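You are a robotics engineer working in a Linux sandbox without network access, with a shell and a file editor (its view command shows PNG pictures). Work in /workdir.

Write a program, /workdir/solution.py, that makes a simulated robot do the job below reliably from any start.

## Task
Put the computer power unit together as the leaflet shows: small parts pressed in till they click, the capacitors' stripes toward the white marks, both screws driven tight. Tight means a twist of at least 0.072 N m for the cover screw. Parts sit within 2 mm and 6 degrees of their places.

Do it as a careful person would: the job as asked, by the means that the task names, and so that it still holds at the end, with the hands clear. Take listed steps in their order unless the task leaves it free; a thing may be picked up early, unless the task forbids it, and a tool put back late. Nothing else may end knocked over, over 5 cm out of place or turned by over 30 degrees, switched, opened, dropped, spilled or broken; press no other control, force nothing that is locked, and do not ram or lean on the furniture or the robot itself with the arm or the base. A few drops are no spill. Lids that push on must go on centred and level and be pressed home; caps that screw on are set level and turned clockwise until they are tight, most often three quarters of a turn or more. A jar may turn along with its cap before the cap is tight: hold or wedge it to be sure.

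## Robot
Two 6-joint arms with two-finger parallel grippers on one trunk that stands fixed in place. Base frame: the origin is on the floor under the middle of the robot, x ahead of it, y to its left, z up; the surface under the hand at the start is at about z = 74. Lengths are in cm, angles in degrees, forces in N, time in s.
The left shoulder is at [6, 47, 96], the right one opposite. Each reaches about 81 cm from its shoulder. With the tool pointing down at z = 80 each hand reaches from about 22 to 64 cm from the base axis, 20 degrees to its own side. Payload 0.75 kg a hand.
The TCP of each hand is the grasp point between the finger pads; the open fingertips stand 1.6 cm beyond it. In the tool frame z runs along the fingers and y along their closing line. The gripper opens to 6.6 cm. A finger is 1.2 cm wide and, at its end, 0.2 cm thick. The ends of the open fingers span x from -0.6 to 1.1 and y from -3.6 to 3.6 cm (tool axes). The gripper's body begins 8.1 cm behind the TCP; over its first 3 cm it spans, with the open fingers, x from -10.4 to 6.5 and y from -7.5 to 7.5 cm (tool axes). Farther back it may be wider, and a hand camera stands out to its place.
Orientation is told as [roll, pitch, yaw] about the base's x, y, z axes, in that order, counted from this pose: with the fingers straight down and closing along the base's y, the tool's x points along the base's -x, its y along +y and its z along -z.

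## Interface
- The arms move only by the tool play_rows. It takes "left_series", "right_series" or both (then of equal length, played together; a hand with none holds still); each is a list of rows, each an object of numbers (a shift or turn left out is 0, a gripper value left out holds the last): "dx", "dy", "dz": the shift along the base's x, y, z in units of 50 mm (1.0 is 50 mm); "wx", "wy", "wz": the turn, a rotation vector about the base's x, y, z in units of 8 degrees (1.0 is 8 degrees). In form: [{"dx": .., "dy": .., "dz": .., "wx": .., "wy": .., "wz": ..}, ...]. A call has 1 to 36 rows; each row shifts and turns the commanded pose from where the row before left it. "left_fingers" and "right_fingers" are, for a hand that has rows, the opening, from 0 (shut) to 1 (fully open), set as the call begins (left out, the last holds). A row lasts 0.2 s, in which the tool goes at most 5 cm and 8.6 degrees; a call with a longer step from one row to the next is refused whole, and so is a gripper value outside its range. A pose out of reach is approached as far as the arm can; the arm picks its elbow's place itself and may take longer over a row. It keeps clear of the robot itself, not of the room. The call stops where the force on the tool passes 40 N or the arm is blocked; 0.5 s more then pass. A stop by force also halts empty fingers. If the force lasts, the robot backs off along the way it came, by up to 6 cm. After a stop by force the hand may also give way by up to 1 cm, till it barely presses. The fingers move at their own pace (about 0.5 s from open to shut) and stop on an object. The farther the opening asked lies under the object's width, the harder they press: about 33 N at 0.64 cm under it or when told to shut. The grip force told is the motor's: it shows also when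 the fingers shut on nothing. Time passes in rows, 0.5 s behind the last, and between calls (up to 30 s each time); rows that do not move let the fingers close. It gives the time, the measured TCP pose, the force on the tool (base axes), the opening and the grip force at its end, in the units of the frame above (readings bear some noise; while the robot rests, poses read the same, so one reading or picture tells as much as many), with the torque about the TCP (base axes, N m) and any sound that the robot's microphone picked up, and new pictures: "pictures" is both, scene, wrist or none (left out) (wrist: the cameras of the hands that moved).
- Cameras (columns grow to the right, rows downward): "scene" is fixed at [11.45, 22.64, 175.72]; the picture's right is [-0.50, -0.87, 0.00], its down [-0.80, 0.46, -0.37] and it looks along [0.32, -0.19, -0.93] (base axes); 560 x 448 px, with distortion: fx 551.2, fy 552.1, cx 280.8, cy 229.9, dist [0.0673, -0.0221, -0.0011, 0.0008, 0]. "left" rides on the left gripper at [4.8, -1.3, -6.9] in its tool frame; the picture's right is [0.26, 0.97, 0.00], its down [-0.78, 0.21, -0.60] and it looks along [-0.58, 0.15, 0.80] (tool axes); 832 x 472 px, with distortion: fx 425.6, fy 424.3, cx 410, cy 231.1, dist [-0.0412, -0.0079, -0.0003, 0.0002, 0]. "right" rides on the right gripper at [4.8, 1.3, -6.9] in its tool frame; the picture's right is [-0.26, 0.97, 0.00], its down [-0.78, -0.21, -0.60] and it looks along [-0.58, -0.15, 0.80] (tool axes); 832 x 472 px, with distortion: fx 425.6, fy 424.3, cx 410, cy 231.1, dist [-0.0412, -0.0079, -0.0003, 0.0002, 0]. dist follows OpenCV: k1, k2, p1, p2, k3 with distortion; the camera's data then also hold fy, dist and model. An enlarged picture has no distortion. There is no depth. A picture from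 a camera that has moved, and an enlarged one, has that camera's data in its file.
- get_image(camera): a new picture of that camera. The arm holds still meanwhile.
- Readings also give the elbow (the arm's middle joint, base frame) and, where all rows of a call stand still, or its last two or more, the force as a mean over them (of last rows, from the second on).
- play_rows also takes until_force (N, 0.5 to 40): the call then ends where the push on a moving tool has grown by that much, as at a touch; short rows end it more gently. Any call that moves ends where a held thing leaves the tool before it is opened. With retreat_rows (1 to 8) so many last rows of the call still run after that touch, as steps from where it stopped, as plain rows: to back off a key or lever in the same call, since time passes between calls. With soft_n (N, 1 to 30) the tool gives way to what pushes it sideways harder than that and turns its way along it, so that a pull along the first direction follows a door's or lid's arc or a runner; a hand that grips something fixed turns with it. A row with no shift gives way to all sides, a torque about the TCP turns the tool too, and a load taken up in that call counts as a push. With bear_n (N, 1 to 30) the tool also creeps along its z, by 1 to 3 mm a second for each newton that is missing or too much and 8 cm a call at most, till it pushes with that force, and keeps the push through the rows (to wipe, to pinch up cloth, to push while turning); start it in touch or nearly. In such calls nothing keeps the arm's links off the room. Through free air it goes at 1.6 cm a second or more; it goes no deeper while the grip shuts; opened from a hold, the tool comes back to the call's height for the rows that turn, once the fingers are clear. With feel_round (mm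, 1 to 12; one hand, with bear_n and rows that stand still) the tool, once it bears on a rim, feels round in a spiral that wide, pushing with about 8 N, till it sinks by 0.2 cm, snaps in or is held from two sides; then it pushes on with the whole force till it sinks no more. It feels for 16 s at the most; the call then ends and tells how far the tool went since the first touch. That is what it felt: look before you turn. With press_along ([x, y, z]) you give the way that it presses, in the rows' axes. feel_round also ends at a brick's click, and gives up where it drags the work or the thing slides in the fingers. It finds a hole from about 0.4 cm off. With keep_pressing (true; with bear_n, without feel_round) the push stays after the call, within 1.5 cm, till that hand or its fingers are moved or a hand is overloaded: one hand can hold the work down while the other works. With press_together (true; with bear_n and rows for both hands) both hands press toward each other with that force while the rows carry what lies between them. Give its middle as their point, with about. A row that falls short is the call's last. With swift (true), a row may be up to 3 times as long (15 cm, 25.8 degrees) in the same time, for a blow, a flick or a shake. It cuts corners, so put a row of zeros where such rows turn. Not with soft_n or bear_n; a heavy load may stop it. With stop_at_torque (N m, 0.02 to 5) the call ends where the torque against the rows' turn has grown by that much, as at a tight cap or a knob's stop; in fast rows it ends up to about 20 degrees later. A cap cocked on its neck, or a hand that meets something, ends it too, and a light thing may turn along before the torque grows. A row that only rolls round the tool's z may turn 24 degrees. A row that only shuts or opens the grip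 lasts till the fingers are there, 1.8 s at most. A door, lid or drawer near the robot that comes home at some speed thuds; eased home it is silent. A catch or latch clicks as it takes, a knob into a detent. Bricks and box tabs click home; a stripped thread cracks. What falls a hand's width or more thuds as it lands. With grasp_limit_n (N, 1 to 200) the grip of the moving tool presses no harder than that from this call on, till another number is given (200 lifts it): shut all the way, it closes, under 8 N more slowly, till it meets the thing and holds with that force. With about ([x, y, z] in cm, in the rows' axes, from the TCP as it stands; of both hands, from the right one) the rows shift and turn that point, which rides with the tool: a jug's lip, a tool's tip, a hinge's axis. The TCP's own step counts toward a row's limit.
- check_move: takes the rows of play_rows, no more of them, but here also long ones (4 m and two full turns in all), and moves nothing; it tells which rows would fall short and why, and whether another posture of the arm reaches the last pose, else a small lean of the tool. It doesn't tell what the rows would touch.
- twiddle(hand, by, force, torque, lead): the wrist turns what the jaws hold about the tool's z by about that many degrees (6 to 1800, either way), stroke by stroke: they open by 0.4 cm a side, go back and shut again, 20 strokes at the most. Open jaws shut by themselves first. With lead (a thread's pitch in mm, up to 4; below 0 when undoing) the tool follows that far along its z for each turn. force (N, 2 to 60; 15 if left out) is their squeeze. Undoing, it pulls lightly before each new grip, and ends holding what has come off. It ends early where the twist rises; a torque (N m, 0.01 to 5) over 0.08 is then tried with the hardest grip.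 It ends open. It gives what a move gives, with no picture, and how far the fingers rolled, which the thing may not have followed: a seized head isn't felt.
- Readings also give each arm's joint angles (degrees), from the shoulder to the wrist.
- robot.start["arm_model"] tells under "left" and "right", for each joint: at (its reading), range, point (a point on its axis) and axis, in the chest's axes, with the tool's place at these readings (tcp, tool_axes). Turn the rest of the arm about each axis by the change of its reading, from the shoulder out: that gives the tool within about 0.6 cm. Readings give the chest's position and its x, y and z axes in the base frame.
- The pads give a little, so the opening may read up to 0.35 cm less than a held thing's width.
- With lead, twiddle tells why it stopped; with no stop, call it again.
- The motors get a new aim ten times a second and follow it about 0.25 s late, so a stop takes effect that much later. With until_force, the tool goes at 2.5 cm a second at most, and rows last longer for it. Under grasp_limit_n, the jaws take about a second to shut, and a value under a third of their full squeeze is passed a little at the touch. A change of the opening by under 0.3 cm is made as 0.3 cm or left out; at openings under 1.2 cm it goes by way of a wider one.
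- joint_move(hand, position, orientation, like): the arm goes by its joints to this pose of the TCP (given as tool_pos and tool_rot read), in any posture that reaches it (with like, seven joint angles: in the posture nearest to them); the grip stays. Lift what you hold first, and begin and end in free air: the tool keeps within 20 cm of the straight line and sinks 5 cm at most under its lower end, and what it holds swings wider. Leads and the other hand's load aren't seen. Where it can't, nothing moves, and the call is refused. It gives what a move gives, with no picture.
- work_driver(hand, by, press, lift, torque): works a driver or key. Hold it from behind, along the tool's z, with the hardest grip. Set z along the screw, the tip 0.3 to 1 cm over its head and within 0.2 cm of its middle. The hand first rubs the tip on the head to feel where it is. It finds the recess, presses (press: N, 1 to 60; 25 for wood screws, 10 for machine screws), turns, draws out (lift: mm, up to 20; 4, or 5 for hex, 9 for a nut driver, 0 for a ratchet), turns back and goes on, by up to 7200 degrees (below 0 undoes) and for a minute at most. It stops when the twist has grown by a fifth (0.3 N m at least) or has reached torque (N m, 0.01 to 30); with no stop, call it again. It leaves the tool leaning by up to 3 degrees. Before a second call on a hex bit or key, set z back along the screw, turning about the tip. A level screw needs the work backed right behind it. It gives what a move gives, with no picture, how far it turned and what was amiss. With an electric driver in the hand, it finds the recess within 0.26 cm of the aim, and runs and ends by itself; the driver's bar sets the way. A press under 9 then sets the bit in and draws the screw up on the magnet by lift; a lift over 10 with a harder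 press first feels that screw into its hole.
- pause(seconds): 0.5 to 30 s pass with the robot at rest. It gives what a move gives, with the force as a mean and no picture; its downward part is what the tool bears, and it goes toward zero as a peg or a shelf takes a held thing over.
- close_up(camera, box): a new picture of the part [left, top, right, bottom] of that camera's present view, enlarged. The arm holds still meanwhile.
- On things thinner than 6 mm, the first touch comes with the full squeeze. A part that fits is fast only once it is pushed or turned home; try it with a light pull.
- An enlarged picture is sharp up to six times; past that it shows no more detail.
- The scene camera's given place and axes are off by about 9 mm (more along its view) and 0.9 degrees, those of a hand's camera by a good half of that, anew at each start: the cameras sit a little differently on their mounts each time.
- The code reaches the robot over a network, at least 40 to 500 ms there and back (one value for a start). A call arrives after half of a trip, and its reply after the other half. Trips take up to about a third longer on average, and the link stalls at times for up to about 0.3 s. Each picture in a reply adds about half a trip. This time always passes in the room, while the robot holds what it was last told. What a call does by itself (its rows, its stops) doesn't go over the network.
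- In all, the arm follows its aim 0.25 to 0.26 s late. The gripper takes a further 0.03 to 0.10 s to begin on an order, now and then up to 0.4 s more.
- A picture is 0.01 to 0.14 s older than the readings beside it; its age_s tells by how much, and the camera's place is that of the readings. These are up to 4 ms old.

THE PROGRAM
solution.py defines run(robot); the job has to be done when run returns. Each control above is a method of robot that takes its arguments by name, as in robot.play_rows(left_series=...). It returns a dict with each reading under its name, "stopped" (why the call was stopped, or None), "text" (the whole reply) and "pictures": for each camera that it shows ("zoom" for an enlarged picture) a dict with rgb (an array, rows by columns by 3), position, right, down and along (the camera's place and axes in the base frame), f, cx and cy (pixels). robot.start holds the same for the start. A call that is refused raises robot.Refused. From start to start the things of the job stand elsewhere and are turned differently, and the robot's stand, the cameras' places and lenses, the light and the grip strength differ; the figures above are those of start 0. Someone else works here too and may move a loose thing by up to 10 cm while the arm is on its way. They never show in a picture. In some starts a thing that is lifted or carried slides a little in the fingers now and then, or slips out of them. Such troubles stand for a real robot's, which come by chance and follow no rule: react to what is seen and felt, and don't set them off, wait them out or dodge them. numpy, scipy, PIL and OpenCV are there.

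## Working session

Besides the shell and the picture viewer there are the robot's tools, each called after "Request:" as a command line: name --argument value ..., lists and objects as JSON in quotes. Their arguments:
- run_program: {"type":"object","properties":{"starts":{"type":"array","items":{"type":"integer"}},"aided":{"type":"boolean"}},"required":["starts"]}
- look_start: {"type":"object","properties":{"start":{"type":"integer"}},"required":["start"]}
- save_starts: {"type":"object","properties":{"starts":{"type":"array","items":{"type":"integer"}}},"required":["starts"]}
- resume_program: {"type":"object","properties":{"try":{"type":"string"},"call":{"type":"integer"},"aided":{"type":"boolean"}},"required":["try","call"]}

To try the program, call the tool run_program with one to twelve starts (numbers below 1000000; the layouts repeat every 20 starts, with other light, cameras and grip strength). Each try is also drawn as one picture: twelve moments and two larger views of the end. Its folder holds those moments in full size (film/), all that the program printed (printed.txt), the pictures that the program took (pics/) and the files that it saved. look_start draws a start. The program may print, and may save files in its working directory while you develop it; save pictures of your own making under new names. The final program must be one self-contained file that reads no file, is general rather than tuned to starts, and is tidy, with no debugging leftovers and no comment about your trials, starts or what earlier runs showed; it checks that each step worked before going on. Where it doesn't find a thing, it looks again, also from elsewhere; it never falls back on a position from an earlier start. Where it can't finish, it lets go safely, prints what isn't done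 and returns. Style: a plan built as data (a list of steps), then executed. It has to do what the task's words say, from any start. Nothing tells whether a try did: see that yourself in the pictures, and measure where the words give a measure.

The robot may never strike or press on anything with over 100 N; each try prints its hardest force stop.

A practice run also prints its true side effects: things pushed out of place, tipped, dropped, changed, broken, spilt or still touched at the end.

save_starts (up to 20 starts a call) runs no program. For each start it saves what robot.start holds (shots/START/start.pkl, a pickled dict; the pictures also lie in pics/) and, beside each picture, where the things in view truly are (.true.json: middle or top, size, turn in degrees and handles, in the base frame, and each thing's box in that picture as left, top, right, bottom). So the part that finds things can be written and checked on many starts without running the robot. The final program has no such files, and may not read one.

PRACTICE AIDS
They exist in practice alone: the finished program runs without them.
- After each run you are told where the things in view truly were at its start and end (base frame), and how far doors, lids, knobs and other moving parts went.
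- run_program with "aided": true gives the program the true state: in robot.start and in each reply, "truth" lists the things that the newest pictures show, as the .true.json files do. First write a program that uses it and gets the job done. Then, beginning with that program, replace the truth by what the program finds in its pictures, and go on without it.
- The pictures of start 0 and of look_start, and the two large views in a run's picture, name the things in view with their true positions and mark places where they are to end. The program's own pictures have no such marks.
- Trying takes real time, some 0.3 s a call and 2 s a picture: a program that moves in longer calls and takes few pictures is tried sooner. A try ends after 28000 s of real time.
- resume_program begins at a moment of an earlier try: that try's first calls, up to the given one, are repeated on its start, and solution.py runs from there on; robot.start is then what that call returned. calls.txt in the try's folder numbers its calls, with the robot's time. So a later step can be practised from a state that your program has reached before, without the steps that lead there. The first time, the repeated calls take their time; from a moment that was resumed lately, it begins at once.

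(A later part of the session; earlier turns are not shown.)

```bash
cd /workdir && cat src/i_grasp.py src/j_moving.py
```

```text
# ---------------------------------------------------------------- choosing grasps

# The fingers close on point along one of the axes. Their tips go one of the depths past it, with the
# pads off centre by one of the slides, and they lean about the closing line by up to lean from the way up.
Grip = namedtuple('Grip', 'point axes width depths lean slides up', defaults=((0.0,), Z))
Grasp = namedtuple('Grasp', 'tool point axis width cost')
Move = namedtuple('Move', 'arm grasp target final')

BESIDE_STRIPE = [turn(angle * Z) @ Y for angle in (0, -15, 15, -30, 30, -45, 45)]
GRIPS = {
    'board': [Grip((-0.09, -0.64, 2.9), [X], 2.92, (0.7,), 45)],
    'fuse': [Grip((0, 0, 0), [turn(angle * Y) @ X for angle in (0, -10, 10, -20, 20)], 0.62, (0.45, 0.2), 30)],
    'choke': [Grip((0, 0, 1.95), [X], 2.66, (0.5, 0.25, 0.1), 45), Grip((0, 0, 2.75), [Y], 1.1, (1.05, 0.75, 0.5), 30)],
    'card': [Grip((0, 0, 3.7), [X], 0.52, (0.7, 0.14), 45)],
    'capacitor': [Grip((0, 0, 3.0), BESIDE_STRIPE, 2.14, (0.6, 0.35), 45)],
    'fan': [Grip((0, 0, 7.5), [Y], 2.52, (0.5, 0.25), 45)],
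    'cover': [Grip((0, 0, 8.7), [X], 4.25, (0.65, 0.45), 37.5)],
    'screw': [Grip((0, 0, 1.33), [X], 0.9, (0.3, 0.2), 0, (0.0, -0.3, 0.3))],
}
PAD_MIDDLE, FINGER_END, LEAST_PLAY = 0.3, 1.6, 0.35
FINGERTIP = np.array([PAD_MIDDLE, 0, FINGER_END])
STEEPEST_LEAN, RESTAGING = 60, 2.5


def is_upright(place):
    return place[2, 2] > 0.9


def grips_on(kind, place):
    """The grips on a part that stands, and where it lies on its side those across and along it too."""
    grips, mesh, up = GRIPS[kind], MESHES[kind], place[2, :3]
    if is_upright(place):
        return grips
    ways = ((grips[0].point, unit(np.cross(up, Z))), (mesh.middle, unit(Z - up * up[2])))
    return grips + [grips[0]._replace(point=point, axes=[axis], width=np.ptp(mesh.points @ axis), lean=STEEPEST_LEAN, up=up)
                    for point, axis in ways]


def grasps_of(kind, place):
    """Poses of the tool in a part's own axes."""
    grasps = []
    for grip in grips_on(kind, place):
        for axis, lean, sign in itertools.product(grip.axes, np.arange(-grip.lean, grip.lean + 1, 7.5), (1, -1)):
            side, along = sign * axis, turn(lean * axis) @ unit(axis * (axis @ grip.up) - grip.up)
            rotation = np.c_[np.cross(side, along), side, along]
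            for (rank, depth), slide in itertools.product(enumerate(grip.depths), grip.slides):
                tool = pose(grip.point - rotation @ (FINGERTIP + (slide, 0, -depth)), rotation)
                grasps.append(Grasp(tool, np.array(grip.point), side, grip.width, 0.3 * rank + abs(slide)))
    return grasps


def grasp_costs(arm, terrain, places, grasps, lift, banned=()):
    """How awkward each grasp is for a part at each of these places; infinite where it cannot be."""
    tools = places[:, None] @ np.array([grasp.tool for grasp in grasps])
    leans = np.degrees(np.arccos(np.clip(-tools[..., 2, 2], -1, 1)))
    cost = (leans / 45)**4 + (leans / 60)**2 + (tools[..., 2, 1] / 0.4)**2
    cost[(leans > STEEPEST_LEAN + 5) | (np.abs(tools[..., 2, 1]) > 0.4)] = np.inf
    for side, tool in banned:
        near = (np.abs(tools[..., :3, :3] - tool[:3, :3]).max((-1, -2)) < 0.1) & (np.abs(tools - tool)[..., 3].max(-1) < 1.5)
        cost[near & (side == arm.side)] += 6
    widths = np.array([grasp.width for grasp in grasps]) + np.zeros(cost.shape)
    for width in np.unique(widths):
        rows, columns = np.nonzero(np.isfinite(cost) & (widths == width))
        for first in range(0, len(rows), 2000):
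            mine = rows[first:first + 2000], columns[first:first + 2000]
            cost[mine] += stance_costs(arm, terrain, tools[mine], min(width + 2 * LEAST_PLAY, FULL_OPENING), lift)
    return cost


def stance_costs(arm, terrain, tools, opening, lift):
    """How awkward and how cramped each of a stack of tool poses is, to be held and to be lifted from."""
    joints = arm.joints_for(tools)
    cost = 0.5 * (strain(joints) + strain(arm.joints_for(tools + lift * np.outer(np.r_[Z, 0], (0, 0, 0, 1)))))
    outline = hand_outline(opening)
    fine = np.flatnonzero(np.isfinite(cost))
    cost[fine[terrain.forearm_clearance(arm, joints[fine]) < 0]] = np.inf
    cramped = np.flatnonzero(np.isfinite(cost))
    for extra, penalty in ((2, 0.3), (1, 1.0), (0, 4.0), (-1, np.inf)):
        raised = outline - np.outer(outline[:, 3] == 0, (0, 0, 0.8 * (MARGINS[max(extra, 0)] - MARGINS[0]), 0))
        cramped = cramped[terrain.clearance(tools[cramped], raised, extra) < 0]
        cost[cramped] += penalty
    return cost


def staging_places(kind, terrain, place):
    """Poses in which a part can be set down on free stretches of the bench: as it rests now, or stood up."""
    rests = [lying(kind, place[:3, :3])] * (not is_upright(place)) + [rest for rest in LOOSE[kind][1] if is_upright(rest)]
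    free = cv2.distanceTransform(np.uint8(np.abs(terrain.heights) < 0.05), cv2.DIST_L2, 3) * terrain.CELL
    free, places = np.minimum(cv2.blur(free, (5, 5)), 4.5), []
    points = surface_points(MESHES[kind], 60)[0]
    while True:
        _, room, _, (column, row) = cv2.minMaxLoc(free)
        if room < 1.8:
            return np.array(places).reshape(-1, 4, 4)
        cv2.circle(free, (column, row), 55, 0, -1)
        spot = (*(terrain.CORNER + terrain.CELL * np.array([row, column])), 0)
        for place in [pose(spot, turn(yaw * Z)) @ rest for rest in rests for yaw in range(0, 360, 20)]:
            if terrain.grown[(2, *terrain.cells(carry(place, points)))].max() < 0.8 * MARGINS[2] + 0.05:
                places.append(place)


def plan_move(scene, name, goals, lift, banned):
    """The first move on the cheapest way of a part to one of its goals, set down in between where need be."""
    kind, here, arms = kind_of(name), scene.pose_of(name), list(scene.arms.values())
    grasps = grasps_of(kind, here)
    taking = np.tile([grasp.cost for grasp in grasps], len(arms))

    def costs(places, height, **changes):
        return np.hstack([grasp_costs(arm, scene.terrain(arm, **changes), places, grasps, height, banned) for arm in arms])

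    def onward(place):
        return 0 if is_upright(place) or kind in ('screw', 'card') else np.inf

    start = costs(here[None], 3.0)[0] + taking
    ends = costs(goals, lift, without=[name], added=[(MESHES[kind], goals[0])])
    targets, ways = goals, start + ends + onward(here)
    if ways.min() > start.min() + ends.min() + RESTAGING:
        places = staging_places(kind, scene.terrain(arms[0], without=[name]), here)
        stops = costs(places, 3.0, without=[name]) + 0.01 * np.linalg.norm(places[:, :3, 3] - here[:3, 3], axis=1)[:, None]
        again = stops + taking + RESTAGING
        rest = direct = (again + ends.min(0)).min(1) + [onward(place) for place in places]
        for _ in range(2):
            rest = np.minimum(direct, (again + (stops + rest[:, None]).min(0, initial=np.inf)).min(1))
        targets, ways = np.vstack([goals, places]), np.vstack([ways, start + stops + rest[:, None]])
    for _ in range(150):
        row, column = np.unravel_index(np.argmin(ways), ways.shape)
        arm, grasp = arms[column // len(grasps)], grasps[column % len(grasps)]
        if np.isinf(ways[row, column]):
            break
        if not arm.may_reach(arm.joints_for(here @ grasp.tool)):
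            ways[:, column] = np.inf
        elif not arm.may_reach(arm.joints_for(targets[row] @ grasp.tool)):
            ways[row, column] = np.inf
        else:
            return Move(arm, grasp, targets[row], row < len(goals))
    raise Trouble(f'no grasp takes the {name} to its place')
# ---------------------------------------------------------------- moving

PARKED = pose((28, 48, 110), tool_rotation(0))


def for_side(tool, side):
    """A pose of the left hand in the base frame, mirrored where it is for the right one."""
    mirror = np.diag([1, SIDES[side], 1, 1])
    return mirror @ tool @ mirror


def swing_high(arm, tool):
    """Go to a pose in the base frame that lies high over the table, before anything is known."""
    raised = arm.kinematics.backward(shifted(arm.reading, max(0.0, 106 - arm.reading[2, 3]) * Z))
    raised = raised if np.isfinite(raised).all() else arm.joints - (0, 10, 0, 0, 0, 0)
    if not arm.follow([*arch(arm.joints, raised, 0), *arch(raised, arm.kinematics.backward(for_side(tool, arm.side)), 3)]):
        raise Trouble(f'the {arm.side} arm cannot move freely')


def held_by(scene, arm):
    return next((name for name, belief in scene.beliefs.items() if belief.parent == arm.side), None)


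def carry_to(scene, arm, goal, opening=None):
    """Take a hand, and what it holds, to a pose by a way that is clear."""
    outline, held = hand_outline(arm.opening), held_by(scene, arm)
    if opening is not None:
        outline = np.vstack([outline, hand_outline(opening)[:2 * len(FINGER)]])
    if held:
        mesh = MESHES[kind_of(held)]
        points = carry(scene.beliefs[held].mean, surface_points(mesh, int(45 * mesh.radius))[0])
        outline = np.vstack([outline, np.c_[points, np.ones(len(points))]])
    path = way_to(arm, goal, scene.terrain(arm), outline)
    if path is None:
        raise Trouble(f'the {arm.side} hand finds no clear way')
    fingers = {} if opening is None else {arm.side + '_fingers': min(opening / FULL_OPENING, 1.0)}
    if not arm.follow(path, **fingers):
        raise Trouble(f'the {arm.side} hand was stopped on its way')


def park(scene, arm):
    if norm(gap(arm.reading, for_side(PARKED, arm.side))[:3]) > 8:
        carry_to(scene, arm, arm.ends()[0] @ for_side(PARKED, arm.side))


def travel(scene, arm, goal, opening=None):
    """Take a hand to a pose once the other hand has left the bench."""
    for other in scene.arms.values():
        if other is not arm:
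            park(scene, other)
    carry_to(scene, arm, goal, opening)


def tip_error(arm, goal, point):
    """The step that is left to the goal, for a point given in the tool's axes."""
    return gap(arm.tool() @ pose(point), goal @ pose(point))


def glide(arm, goal, pace=0.5):
    """Move the hand straight to a pose nearby; tells whether nothing stopped it."""
    return arm.follow(straight(arm, arm.tool(), goal, pace))


def inch(arm, step, point, shoulder, rows=1, **options):
    """Make a small step with the wrist, which is finest, and with the shoulder if told; the other joints stay stuck."""
    used, weights = [1, 3, 4, 5][not shoulder:], np.array([1, 1, 1 if shoulder else 0.1, 0.02, 0.02, 0.05])
    effect, change = lever(arm.tool()[:3, :3] @ point) @ arm.jacobian(), np.zeros(6)
    change[used] = np.linalg.lstsq(effect[:, used] * weights[:, None], step * weights, rcond=None)[0]
    return arm.follow([arm.joints + change * (k + 1) / rows for k in range(rows)], fine=True, **options)


def lower(arm, goal, point, rows=4):
    """Let a point of the hand down to a goal that it may touch something on the way to."""
    return inch(arm, tip_error(arm, goal, point), point, True, rows, touching=True)


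def trim(arm, goal, point, tolerance, height=0.25):
    """Bring a point of the hand to its goal, within a tolerance sideways and another in height."""
    for _ in range(10):
        error = tip_error(arm, goal, point)
        if norm(error[:2]) > 0.6 or abs(error[2]) > 1.5 or norm(error[3:]) > 2.0:
            glide(arm, goal)
        elif norm(error[:2]) > tolerance or abs(error[2]) > height:
            inch(arm, 0.85 * error, point, abs(error[2]) > height, 1 + int(abs(error[2]) / 0.3))
        else:
            break


def bearing(arm, point, force, joints=None):
    """The lead of the joints that makes a point of the hand push down with a force."""
    effect = lever(arm.tool(joints)[:3, :3] @ point) @ arm.jacobian(joints)
    return -np.degrees(effect[2]) * force / 100 / STIFFNESS


def press(arm, point, most):
    """Push down with a point of the hand, harder and harder, till a snap is heard.

    The robot stops a push at 40 N, so the hardest ones are short.
    """
    clicks, resting = arm.clicks, arm.joints + arm.lead
    for force in (5, 10, 15, 20, 25, 30, 42, 54):
        if force > most or arm.clicks > clicks:
            break
        pushing = resting + bearing(arm, point, force)
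        arm.play([pushing] * 3 if force <= 30 else [resting] * 3 + [pushing] * 2 + [resting])
    arm.play([resting] * 2)


# ---------------------------------------------------------------- looking round

OVERVIEWS = [pose((25, 20, 113), tool_rotation(-15, -10)), pose((30, 16, 112), tool_rotation(-5, -5))]
SURVEY_SPOTS = {'left': [(7, 30), (-8, 28), (10, 8), (-9, 6)], 'right': [(-9, -6), (10, -8), (9, -30), (-7, -22)]}
PARTS = ['board', 'cover', 'fan', 'capacitor 1', 'capacitor 2', 'choke', 'card', 'fuse', 'screw 1', 'screw 2']
VIEW_ROTATIONS = np.array([tool_rotation(yaw, lean, roll) for yaw in range(-180, 180, 20)
                           for lean in (-36, -24, -12, 0, 12, 24, 36) for roll in (-15, 0, 15)])
NUDGED = spread_of(0.06, 0.06, 0.03, 0.7, 0.7, 1.5)


def poses_with(point, target):
    """Tool poses of many rotations that bring a point of the hand to a target."""
    tools = np.tile(np.eye(4), (len(VIEW_ROTATIONS), 1, 1))
    tools[:, :3, :3], tools[:, :3, 3] = VIEW_ROTATIONS, target - VIEW_ROTATIONS @ point
    return tools


def viewpoints(scene, arm, target, distance, slants):
    """For each slant, the handiest poses from which a hand's camera sees a point from about that way."""
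    terrain, ray = scene.terrain(arm), unit(FINGERTIP - arm.mount[:3, 3])
    tools = poses_with(arm.mount[:3, 3] + distance * ray, target)
    joints = arm.joints_for(tools)
    cost = strain(joints) + 0.004 * np.abs(joints - arm.joints).sum(1)
    fine = np.flatnonzero(np.isfinite(cost))
    fine = fine[(terrain.clearance(tools[fine], hand_outline(FULL_OPENING), 3) > 0)
                & (terrain.forearm_clearance(arm, joints[fine]) > 0)]
    tools = tools[fine]
    cost = cost[fine] + 12 * ~scene.terrain(arm, ['driver']).in_sight((tools @ arm.mount)[:, :3, 3], target)
    choices = []
    for slant in slants:
        total = cost + (np.degrees(np.arccos(np.clip(-tools[:, :3, :3] @ ray @ unit(slant), -1, 1))) / 18)**2
        choices += [(total[k], arm, tools[k]) for k in np.argsort(total)[:4]]
    return choices


def go_and_see(scene, arms, target, distance, slants=(Z,)):
    """Bring the handiest of these hands to where it sees a point; returns that arm, or None."""
    choices = [choice for arm in arms for choice in viewpoints(scene, arm, np.asarray(target, float), distance, slants)]
    for _, arm, tool in sorted(choices, key=lambda choice: choice[0]):
        if arm.may_reach(arm.joints_for(tool)):
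            travel(scene, arm, tool, FULL_OPENING)
            return arm
    return None


def take_stock(scene, arm, fit):
    """Forget the loose parts that a wide view shows to be gone, and look in it for those that are missing."""
    if not scene.registered(fit):
        return
    for name in PARTS:
        share, count = fit.support(name)
        if count > 25 and share < 0.3 and scene.beliefs[name].parent == 'world':
            scene.forget(name)
    given_up = set()
    for name in PARTS:
        if name not in scene.beliefs and kind_of(name) not in given_up and not spot_part(scene, arm, fit.views[0], name):
            given_up.add(kind_of(name))


def look_down(scene, arms, spot, distance=27, slant=Z):
    arm = go_and_see(scene, arms, spot, distance, [slant])
    if arm:
        take_stock(scene, arm, scene.look(arm))


def get_bearings(scene):
    """Calibrate each hand's camera high over the bench, find the bench with it, and look the bench over."""
    swing_high(scene.arms['right'], PARKED)
    for arm in scene.arms.values():
        for tool in OVERVIEWS:
            swing_high(arm, tool)
            try:
                fit = scene.register(arm, scene.calibrate_camera(arm))
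                break
            except Trouble:
                if tool is OVERVIEWS[-1]:
                    raise
        take_stock(scene, arm, fit)
        for spot in SURVEY_SPOTS[arm.side]:
            look_down(scene, [arm], (*spot, 0))
        park(scene, arm)


def top_of(scene, name):
    """The middle of a part's top, where it is or was last seen."""
    place, mesh = scene.pose_of(name) if name in scene.beliefs else scene.last_seen[name], MESHES[kind_of(name)]
    return np.r_[carry(place, mesh.middle)[:2], carry(place, mesh.points)[:, 2].max() - 0.3]


def find(scene, name):
    """Make sure from above that a part is where it was; if it or a tall part has gone, search the bench."""
    def lost():
        return bool({name, *TALL_PARTS} - set(scene.beliefs))

    near = top_of(scene, name) if name in scene.beliefs or name in scene.last_seen else np.zeros(3)
    near[2] = near[2] * (name in scene.beliefs)
    look_down(scene, scene.arms.values(), near)
    spots = sorted(corners((-10, 1, 12), range(-32, 33, 13), [0]), key=lambda spot: norm(spot - near))
    for slant, spot in itertools.product((Z, Z + 0.5 * Y), spots):
        if not lost():
            return
        look_down(scene, scene.arms.values(), spot, 25, slant)
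    if lost():
        raise Trouble(f'the {name} is not to be found')


def see_resting(scene, arm, name, wide=True):
    """Look at a part that lies free, and make sure that it is still there."""
    scene.loosen(name, NUDGED)
    fit = scene.look(arm, scene.outline_of(name, 2.0), wide, name)
    if fit.support(name)[0] < 0.5:
        if scene.beliefs[name].parent == 'world' and name in PARTS:
            scene.forget(name)
        raise Trouble(f'the {name} is not where it was')
    return fit


def examine(scene, name):
    """Look at the marked face of a fan or capacitor, to tell which way round it is."""
    face = scene.pose_of(name)[:3, 1 if name == 'fan' else 2]
    slants = [Z] if abs(face[2]) > 0.7 else [Z + face, Z - face]
    for distance in (15, 19, 23):
        arm = go_and_see(scene, scene.arms.values(), top_of(scene, name), distance + MESHES[kind_of(name)].radius, slants)
        views = see_resting(scene, arm, name).views if arm else None
        place = facing_shown(scene, views[-1], name) if arm else None
        if place is not None:
            scene.put(name, scene.beliefs[name].parent, place, (0.08, 0.08, 0.08, 2, 2, 2))
            scene.adopt(arm, scene.fit(arm, views).refine(5, 4))
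            return
    raise Trouble(f'no picture shows which way round the {name} is')
```

```bash
cd /workdir && cat src/k_handling.py src/m_plan.py
```

```text
# ---------------------------------------------------------------- handling

# A part rides on parent at one of the seats. Its foot goes in by way of the gates, which are shifts from the seat,
# and it is let go at the height drop. It is pressed with up to force, at its top if by the fingertips.
Fitting = namedtuple('Fitting', 'parent seats gates drop force top snaps')
CARD_HOLDER = Fitting('world', [HELD_READY['card'][0]], [(0, 0, 2.1)], 0.1, 0, None, False)
PROBES = [(0, 0, 0), (0, 0, 0), (0.1, 0, 0), (-0.1, 0, 0), (0, 0.1, 0), (0, -0.1, 0)]


def widest_opening(scene, arm, tool, grasp):
    """How far the fingers can open round a part without touching what stands next to it."""
    terrain = scene.terrain(arm)
    for play in np.arange(0.65 + 0.15 * grasp.width, LEAST_PLAY, -0.1):
        outline = hand_outline(min(grasp.width + 2 * play, FULL_OPENING))
        if terrain.clearance(tool[None], outline - np.outer(outline[:, 3] == 0, (0, 0, 0.16, 0)), 1)[0] > 0:
            return min(grasp.width + 2 * play, FULL_OPENING)
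    return min(grasp.width + 2 * LEAST_PLAY, FULL_OPENING)


def pinch_of(grasp):
    """Where the fingers pinch a part, in the tool's axes."""
    return carry(inverse(grasp.tool), grasp.point)


def grips(arm, grasp):
    """Whether the fingers stand as far apart as they do round the part."""
    return max(grasp.width - 0.45, 0.08) < arm.opening < grasp.width + 0.25


def grip_doubt(in_hand, grasp, scale):
    """How far a part may have shifted between the fingers, and turned about where they pinch it."""
    to_origin = lever(in_hand[:3, 3] - pinch_of(grasp))
    return to_origin @ spread_of(*(scale * np.array([0.08, 0.03, 0.08, 0.7, 3.0, 0.7]))) @ to_origin.T


def see_held(scene, arm, name, grasp, around=(), wide=False):
    """Look at a held part together with what lies around its goal."""
    if not grips(arm, grasp):
        raise Trouble(f'the {name} has slipped')
    scene.loosen(name, grip_doubt(scene.beliefs[name].mean, grasp, 0.7))
    return scene.look(arm, np.vstack([scene.outline_of(name, 0.5), *around]), wide, name)


def pick(scene, arm, name, grasp):
    """Take a part and lift it clear of its place."""
    def goal(height):
        return shifted(scene.pose_of(name) @ grasp.tool, height * Z)

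    pinch, opening = pinch_of(grasp), widest_opening(scene, arm, goal(0), grasp)
    travel(scene, arm, goal(3.5), opening)
    see_resting(scene, arm, name)
    glide(arm, goal(1.4))
    trim(arm, goal(1.1), pinch, 0.15, 0.45)
    see_resting(scene, arm, name, False)
    trim(arm, goal(-tip_error(arm, goal(0), pinch)[2]), pinch, 0.08)
    trim(arm, goal(0), pinch, 0.1, 0.12)
    arm.set_opening(0.0, 5)
    if not grips(arm, grasp):
        arm.set_opening(opening, 4)
        glide(arm, goal(3.5))
        raise Trouble(f'the fingers did not close on the {name}')
    before = inverse(arm.tool()) @ scene.pose_of(name)
    rotation = turn(np.degrees(np.cross(before[:3, :3] @ grasp.axis, Y))) @ before[:3, :3]
    in_hand = pose(carry(before, grasp.point) * (1, 0, 1) - rotation @ grasp.point, rotation)
    scene.beliefs[name] = Belief(name, arm.side, in_hand, grip_doubt(in_hand, grasp, 1.0))
    if not glide(arm, shifted(arm.tool(), 3.0 * Z)):
        raise Trouble(f'the {name} does not come up')
    see_held(scene, arm, name, grasp)


def let_go(scene, arm, name, grasp, parent):
    """Open the fingers where a part now rests, and raise them clear of it."""
    scene.put(name, parent, scene.pose_of(name), (0.1, 0.1, 0.1, 2, 2, 2))
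    arm.set_opening(widest_opening(scene, arm, arm.tool(), grasp), 4)
    glide(arm, shifted(arm.tool(), 3.0 * Z))


def set_down(scene, arm, name, grasp, place):
    """Rest a held part on the bench."""
    def goal(height):
        return shifted(place, height * Z) @ inverse(scene.beliefs[name].mean)

    pinch = pinch_of(grasp)
    travel(scene, arm, goal(2.0))
    see_held(scene, arm, name, grasp, wide=True)
    glide(arm, goal(0.7))
    trim(arm, goal(0.5), pinch, 0.3, 0.3)
    inch(arm, tip_error(arm, goal(-0.15), pinch) * (0, 0, 1, 1, 1, 1), pinch, True, 4, touching=True)
    let_go(scene, arm, name, grasp, 'world')
    scene.put(name, 'world', shifted(place, (scene.pose_of(name) - place)[:3, 3] * (1, 1, 0)), resting_doubt(kind_of(name)))
    see_resting(scene, arm, name)


def as_held(scene, name, grasp):
    """A grasp as it has turned out."""
    return grasp._replace(tool=inverse(scene.beliefs[name].mean))


def has_slid(scene, arm, name, grasp, place):
    """Whether a part sits so askew in the fingers that the hand has no room to bring it to a place."""
    slide = gap(grasp.tool @ pose(pinch_of(grasp)), as_held(scene, name, grasp).tool @ pose(pinch_of(grasp)))
    if norm(slide[:3]) < 0.25 and norm(slide[3:]) < 6:
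        return False
    return np.isinf(grasp_costs(arm, scene.terrain(arm), place[None], [as_held(scene, name, grasp)], 1.0)[0, 0])


def insert(scene, arm, name, grasp, seat, fitting):
    """Take a held part through its gates, lower it onto its seat, press it and let go."""
    def place():
        return scene.pose_of(fitting.parent) @ seat

    def goal(offset):
        return shifted(place(), offset) @ inverse(scene.beliefs[name].mean)

    def look(wide=False):
        see_held(scene, arm, name, grasp, [scene.outline_of(name, 1.5, place())], wide)
        return scene.beliefs[name].mean[:3, 3]

    gates, depth = np.array(fitting.gates), fitting.drop * Z
    travel(scene, arm, goal(gates[0] + 1.5 * Z))
    foot = look(True)
    for probe in PROBES:
        if has_slid(scene, arm, name, grasp, shifted(place(), depth)):
            raise Trouble(f'the {name} has slid in the fingers')
        for gate in gates + probe:
            glide(arm, goal(gate))
            trim(arm, goal(gate), foot, 0.15)
            foot = look()
            trim(arm, goal(gate), foot, 0.05, 0.25)
        if gate[2] - fitting.drop > 2:
            glide(arm, goal(depth + 0.9 * Z), 0.3)
            trim(arm, goal(depth + 0.7 * Z), foot, 0.1, 0.3)
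        lower(arm, goal(depth + probe), foot, 6)
        foot = look()
        miss = gap(place(), scene.pose_of(name))
        if norm(miss[:2]) < 0.3 and miss[2] < min(gate[2] - 0.5, fitting.drop + 0.8):
            break
        gates = gates[-1:]
    else:
        raise Trouble(f'the {name} does not go in')
    if not fitting.drop:
        press(arm, pinch_of(grasp), fitting.force)
    let_go(scene, arm, name, grasp, fitting.parent)
    if fitting.drop:
        scene.put(name, fitting.parent, place(), (0.1, 0.1, 0.3, 1, 1, 1))


def push_home(scene, name, spot, force):
    """Press on a spot of a part with shut fingertips; returns the arm that did."""
    arms, tools = list(scene.arms.values()), poses_with(FINGERTIP, carry(scene.pose_of(name), spot) + 0.3 * Z)
    leans = np.degrees(np.arccos(-tools[:, 2, 2]))
    costs = [stance_costs(arm, scene.terrain(arm), tools, 0.0, 3.0) + (leans / 25)**2 for arm in arms]
    side, best = np.unravel_index(np.argmin(costs), np.shape(costs))
    if np.isinf(costs[side][best]):
        raise Trouble(f'no fingertip reaches the top of the {name}')

    def goal(height):
        return poses_with(FINGERTIP, carry(scene.pose_of(name), spot) + height * Z)[best]

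    arm = arms[side]
    travel(scene, arm, goal(2.0), 2.5)
    see_resting(scene, arm, name)
    arm.set_opening(0.0)
    glide(arm, goal(0.7))
    trim(arm, goal(0.5), FINGERTIP, 0.12, 0.3)
    lower(arm, goal(-0.1), FINGERTIP)
    press(arm, FINGERTIP, force)
    glide(arm, goal(3.0))
    arm.set_opening(3.0)
    return arm


def put_aside(scene, arm, name, grasp, rest):
    """Get a part out of the hand after a setback: onto a free spot, as it rested before or upright."""
    arm.set_opening(0.0)
    if arm.opening < 0.08:
        scene.forget(name)
        return
    grasp = as_held(scene, name, grasp)._replace(width=arm.gape())
    if name == 'card' and is_upright(rest):
        insert(scene, arm, name, grasp, CARD_HOLDER.seats[0], CARD_HOLDER)
        return
    places = staging_places(kind_of(name), scene.terrain(arm), rest)
    costs = grasp_costs(arm, scene.terrain(arm), places, [grasp], 3.0)[:, 0]
    costs += 0.05 * np.linalg.norm(places[:, :3, 3] - arm.tool()[:3, 3], axis=1)
    if np.isinf(costs.min(initial=np.inf)):
        raise Trouble(f'there is no place to put the {name} down')
    set_down(scene, arm, name, grasp, places[np.argmin(costs)])


def free_seats(scene, name, fitting):
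    """The seats that no other part of the kind has taken."""
    taken = [belief.mean for other, belief in scene.beliefs.items()
             if other != name and kind_of(other) == kind_of(name) and belief.parent == fitting.parent]
    return np.array([seat for seat in fitting.seats if all(norm((seat - place)[:2, 3]) > 1 for place in taken)])


def sits_right(scene, arm, name, fitting):
    """Whether a hand that is over a part sees it in one of its seats."""
    scene.loosen(name, NUDGED)
    seen = scene.look(arm, scene.outline_of(name, 2.0), True, name).support(name)[0] > 0.4
    misses = [gap(seat, scene.beliefs[name].mean) for seat in fitting.seats]
    return seen and any(norm(miss[:2]) < 0.2 and miss[2] < 0.35 and norm(miss[3:5]) < 5 and abs(miss[5]) < 8 for miss in misses)


def clicks_heard(scene):
    return sum(arm.clicks for arm in scene.arms.values())


def install(scene, name, fitting):
    """Bring a part to its seat, by way of the bench where one grasp cannot do it; after a setback, start over."""
    banned, setback = [], f'the {name} is still on its way'
    for _ in range(14):
        move = risky = None
        try:
            find(scene, name)
            if kind_of(name) in ('fan', 'capacitor'):
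                examine(scene, name)
            seats, rest = free_seats(scene, name, fitting), scene.pose_of(name)
            goals = pose(fitting.drop * Z) @ scene.pose_of(fitting.parent) @ seats
            move = plan_move(scene, name, goals, fitting.gates[0][2] + 1.5 - fitting.drop, banned)
            seat = inverse(scene.pose_of(fitting.parent)) @ shifted(move.target, -fitting.drop * Z)
            risky = rest
            pick(scene, move.arm, name, move.grasp)
            risky, clicks = move.target, clicks_heard(scene)
            if not move.final:
                set_down(scene, move.arm, name, move.grasp, move.target)
                continue
            insert(scene, move.arm, name, move.grasp, seat, fitting)
            arm = push_home(scene, name, fitting.top, fitting.force) if fitting.top and clicks_heard(scene) == clicks else move.arm
            clicked = clicks_heard(scene) > clicks
            if not sits_right(scene, arm, name, fitting) and not clicked:
                raise Trouble(f'the {name} does not sit right')
            if fitting.snaps and not clicked:
                scene.doubts.append(f'the {name} sits in its place, but no click was heard')
            return
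        except Trouble as trouble:
            setback = str(trouble)
            print(f'Setback: {setback}.')
            if risky is not None:
                banned.append((move.arm.side, risky @ move.grasp.tool))
            if move and held_by(scene, move.arm):
                put_aside(scene, move.arm, name, move.grasp, rest)
    raise Trouble(setback)
# ---------------------------------------------------------------- the plan


def spun(position, count):
    """Seats at one position, turned in so many even steps."""
    return [pose(position, turn(360 * k / count * Z)) for k in range(count)]


SCREW_SEATS = [seat for sign in (1, -1) for seat in spun((sign * SCREW_HOLE[0], sign * SCREW_HOLE[1], COVER_TOP - 0.72), 24)]
SCREW_FITTING = Fitting('cover', SCREW_SEATS, [(0, 0, 1.12), (0, 0, 1.0)], 0.22, 0, None, False)
BOARD_GATES = [(0, -0.5, 8.6), (0, -0.5, 6.2), (0, 0.1, 4.8), (0, 0.1, 2.5), (0, 0, 1.35)]

PLAN = [
    ('look the bench over', get_bearings),
    ('set the supply board on its pegs', install, 'board',
     Fitting('case', spun(BOARD_SEAT, 1), BOARD_GATES, 0, 15, None, False)),
    ('press in the fuse', install, 'fuse',
     Fitting('board', spun((*FUSE_CLIPS, 1.07), 1), [(0, 0, 1.05)], 0, 42, (0, 0, 0.31), True)),
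    ('press in the choke', install, 'choke',
     Fitting('board', spun((*CHOKE_SOCKET, 0.08), 2), [(0, 0, 0.95)], 0, 54, (0, 0, 3.31), True)),
    ('press in the control card', install, 'card',
     Fitting('board', spun((*CARD_SLOT, 0.15), 1), [(0, 0, 1.0)], 0, 42, (0, 0, 4.63), True)),
    ('press in the first capacitor', install, 'capacitor 1',
     Fitting('board', spun((*RINGS[1], 0.08), 1), [(0, 0, 0.87)], 0, 42, (0, 0, 4.0), True)),
    ('press in the second capacitor', install, 'capacitor 2',
     Fitting('board', spun((*RINGS[0], 0.08), 1), [(0, 0, 0.87)], 0, 42, (0, 0, 4.0), True)),
    ('slide in the fan', install, 'fan',
     Fitting('case', spun((*FAN_SLOT, 0.25), 1), [(0, 0.45, 8.7), (0, 0.05, 5.3)], 1.4, 20, (0, 0, 8.02), False)),
    ('put on the cover', install, 'cover',
     Fitting('case', spun((0, 0, 0.7), 2), [(0, 0, 8.3), (0, 0, 1.2)], 0, 10, None, False)),
    ('set the first screw in its hole', install, 'screw 1', SCREW_FITTING),
    ('run the first screw down', run_down, 'screw 1'),
    ('set the second screw in its hole', install, 'screw 2', SCREW_FITTING),
    ('run the second screw down', run_down, 'screw 2'),
    ('drive the first screw tight', tighten, 'screw 1'),
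    ('drive the second screw tight', tighten, 'screw 2'),
    ('put the driver back', stow_driver),
]


def leave(scene):
    """Get the hands empty and clear of the work."""
    for arm in scene.arms.values():
        try:
            if held_by(scene, arm) == 'driver':
                scene.driver.put_back()
            park(scene, arm)
        except (Trouble, scene.robot.Refused) as trouble:
            print(f'The {arm.side} hand stays where it is: {trouble}.')


def carry_out(scene, steps):
    for number, (title, step, *arguments) in enumerate(steps):
        try:
            step(scene, *arguments)
        except (Trouble, scene.robot.Refused) as trouble:
            print(f'Could not {title}: {trouble}.')
            print('Not done:', '; '.join(step[0] for step in steps[number:]) + '.')
            break
        print(f'Done: {title}.')
    for doubt in scene.doubts:
        print(f'Unsure: {doubt}.')
    leave(scene)


def run(robot):
    scene = Scene(robot)
    scene.driver = Driver(scene)
    carry_out(scene, PLAN)
```

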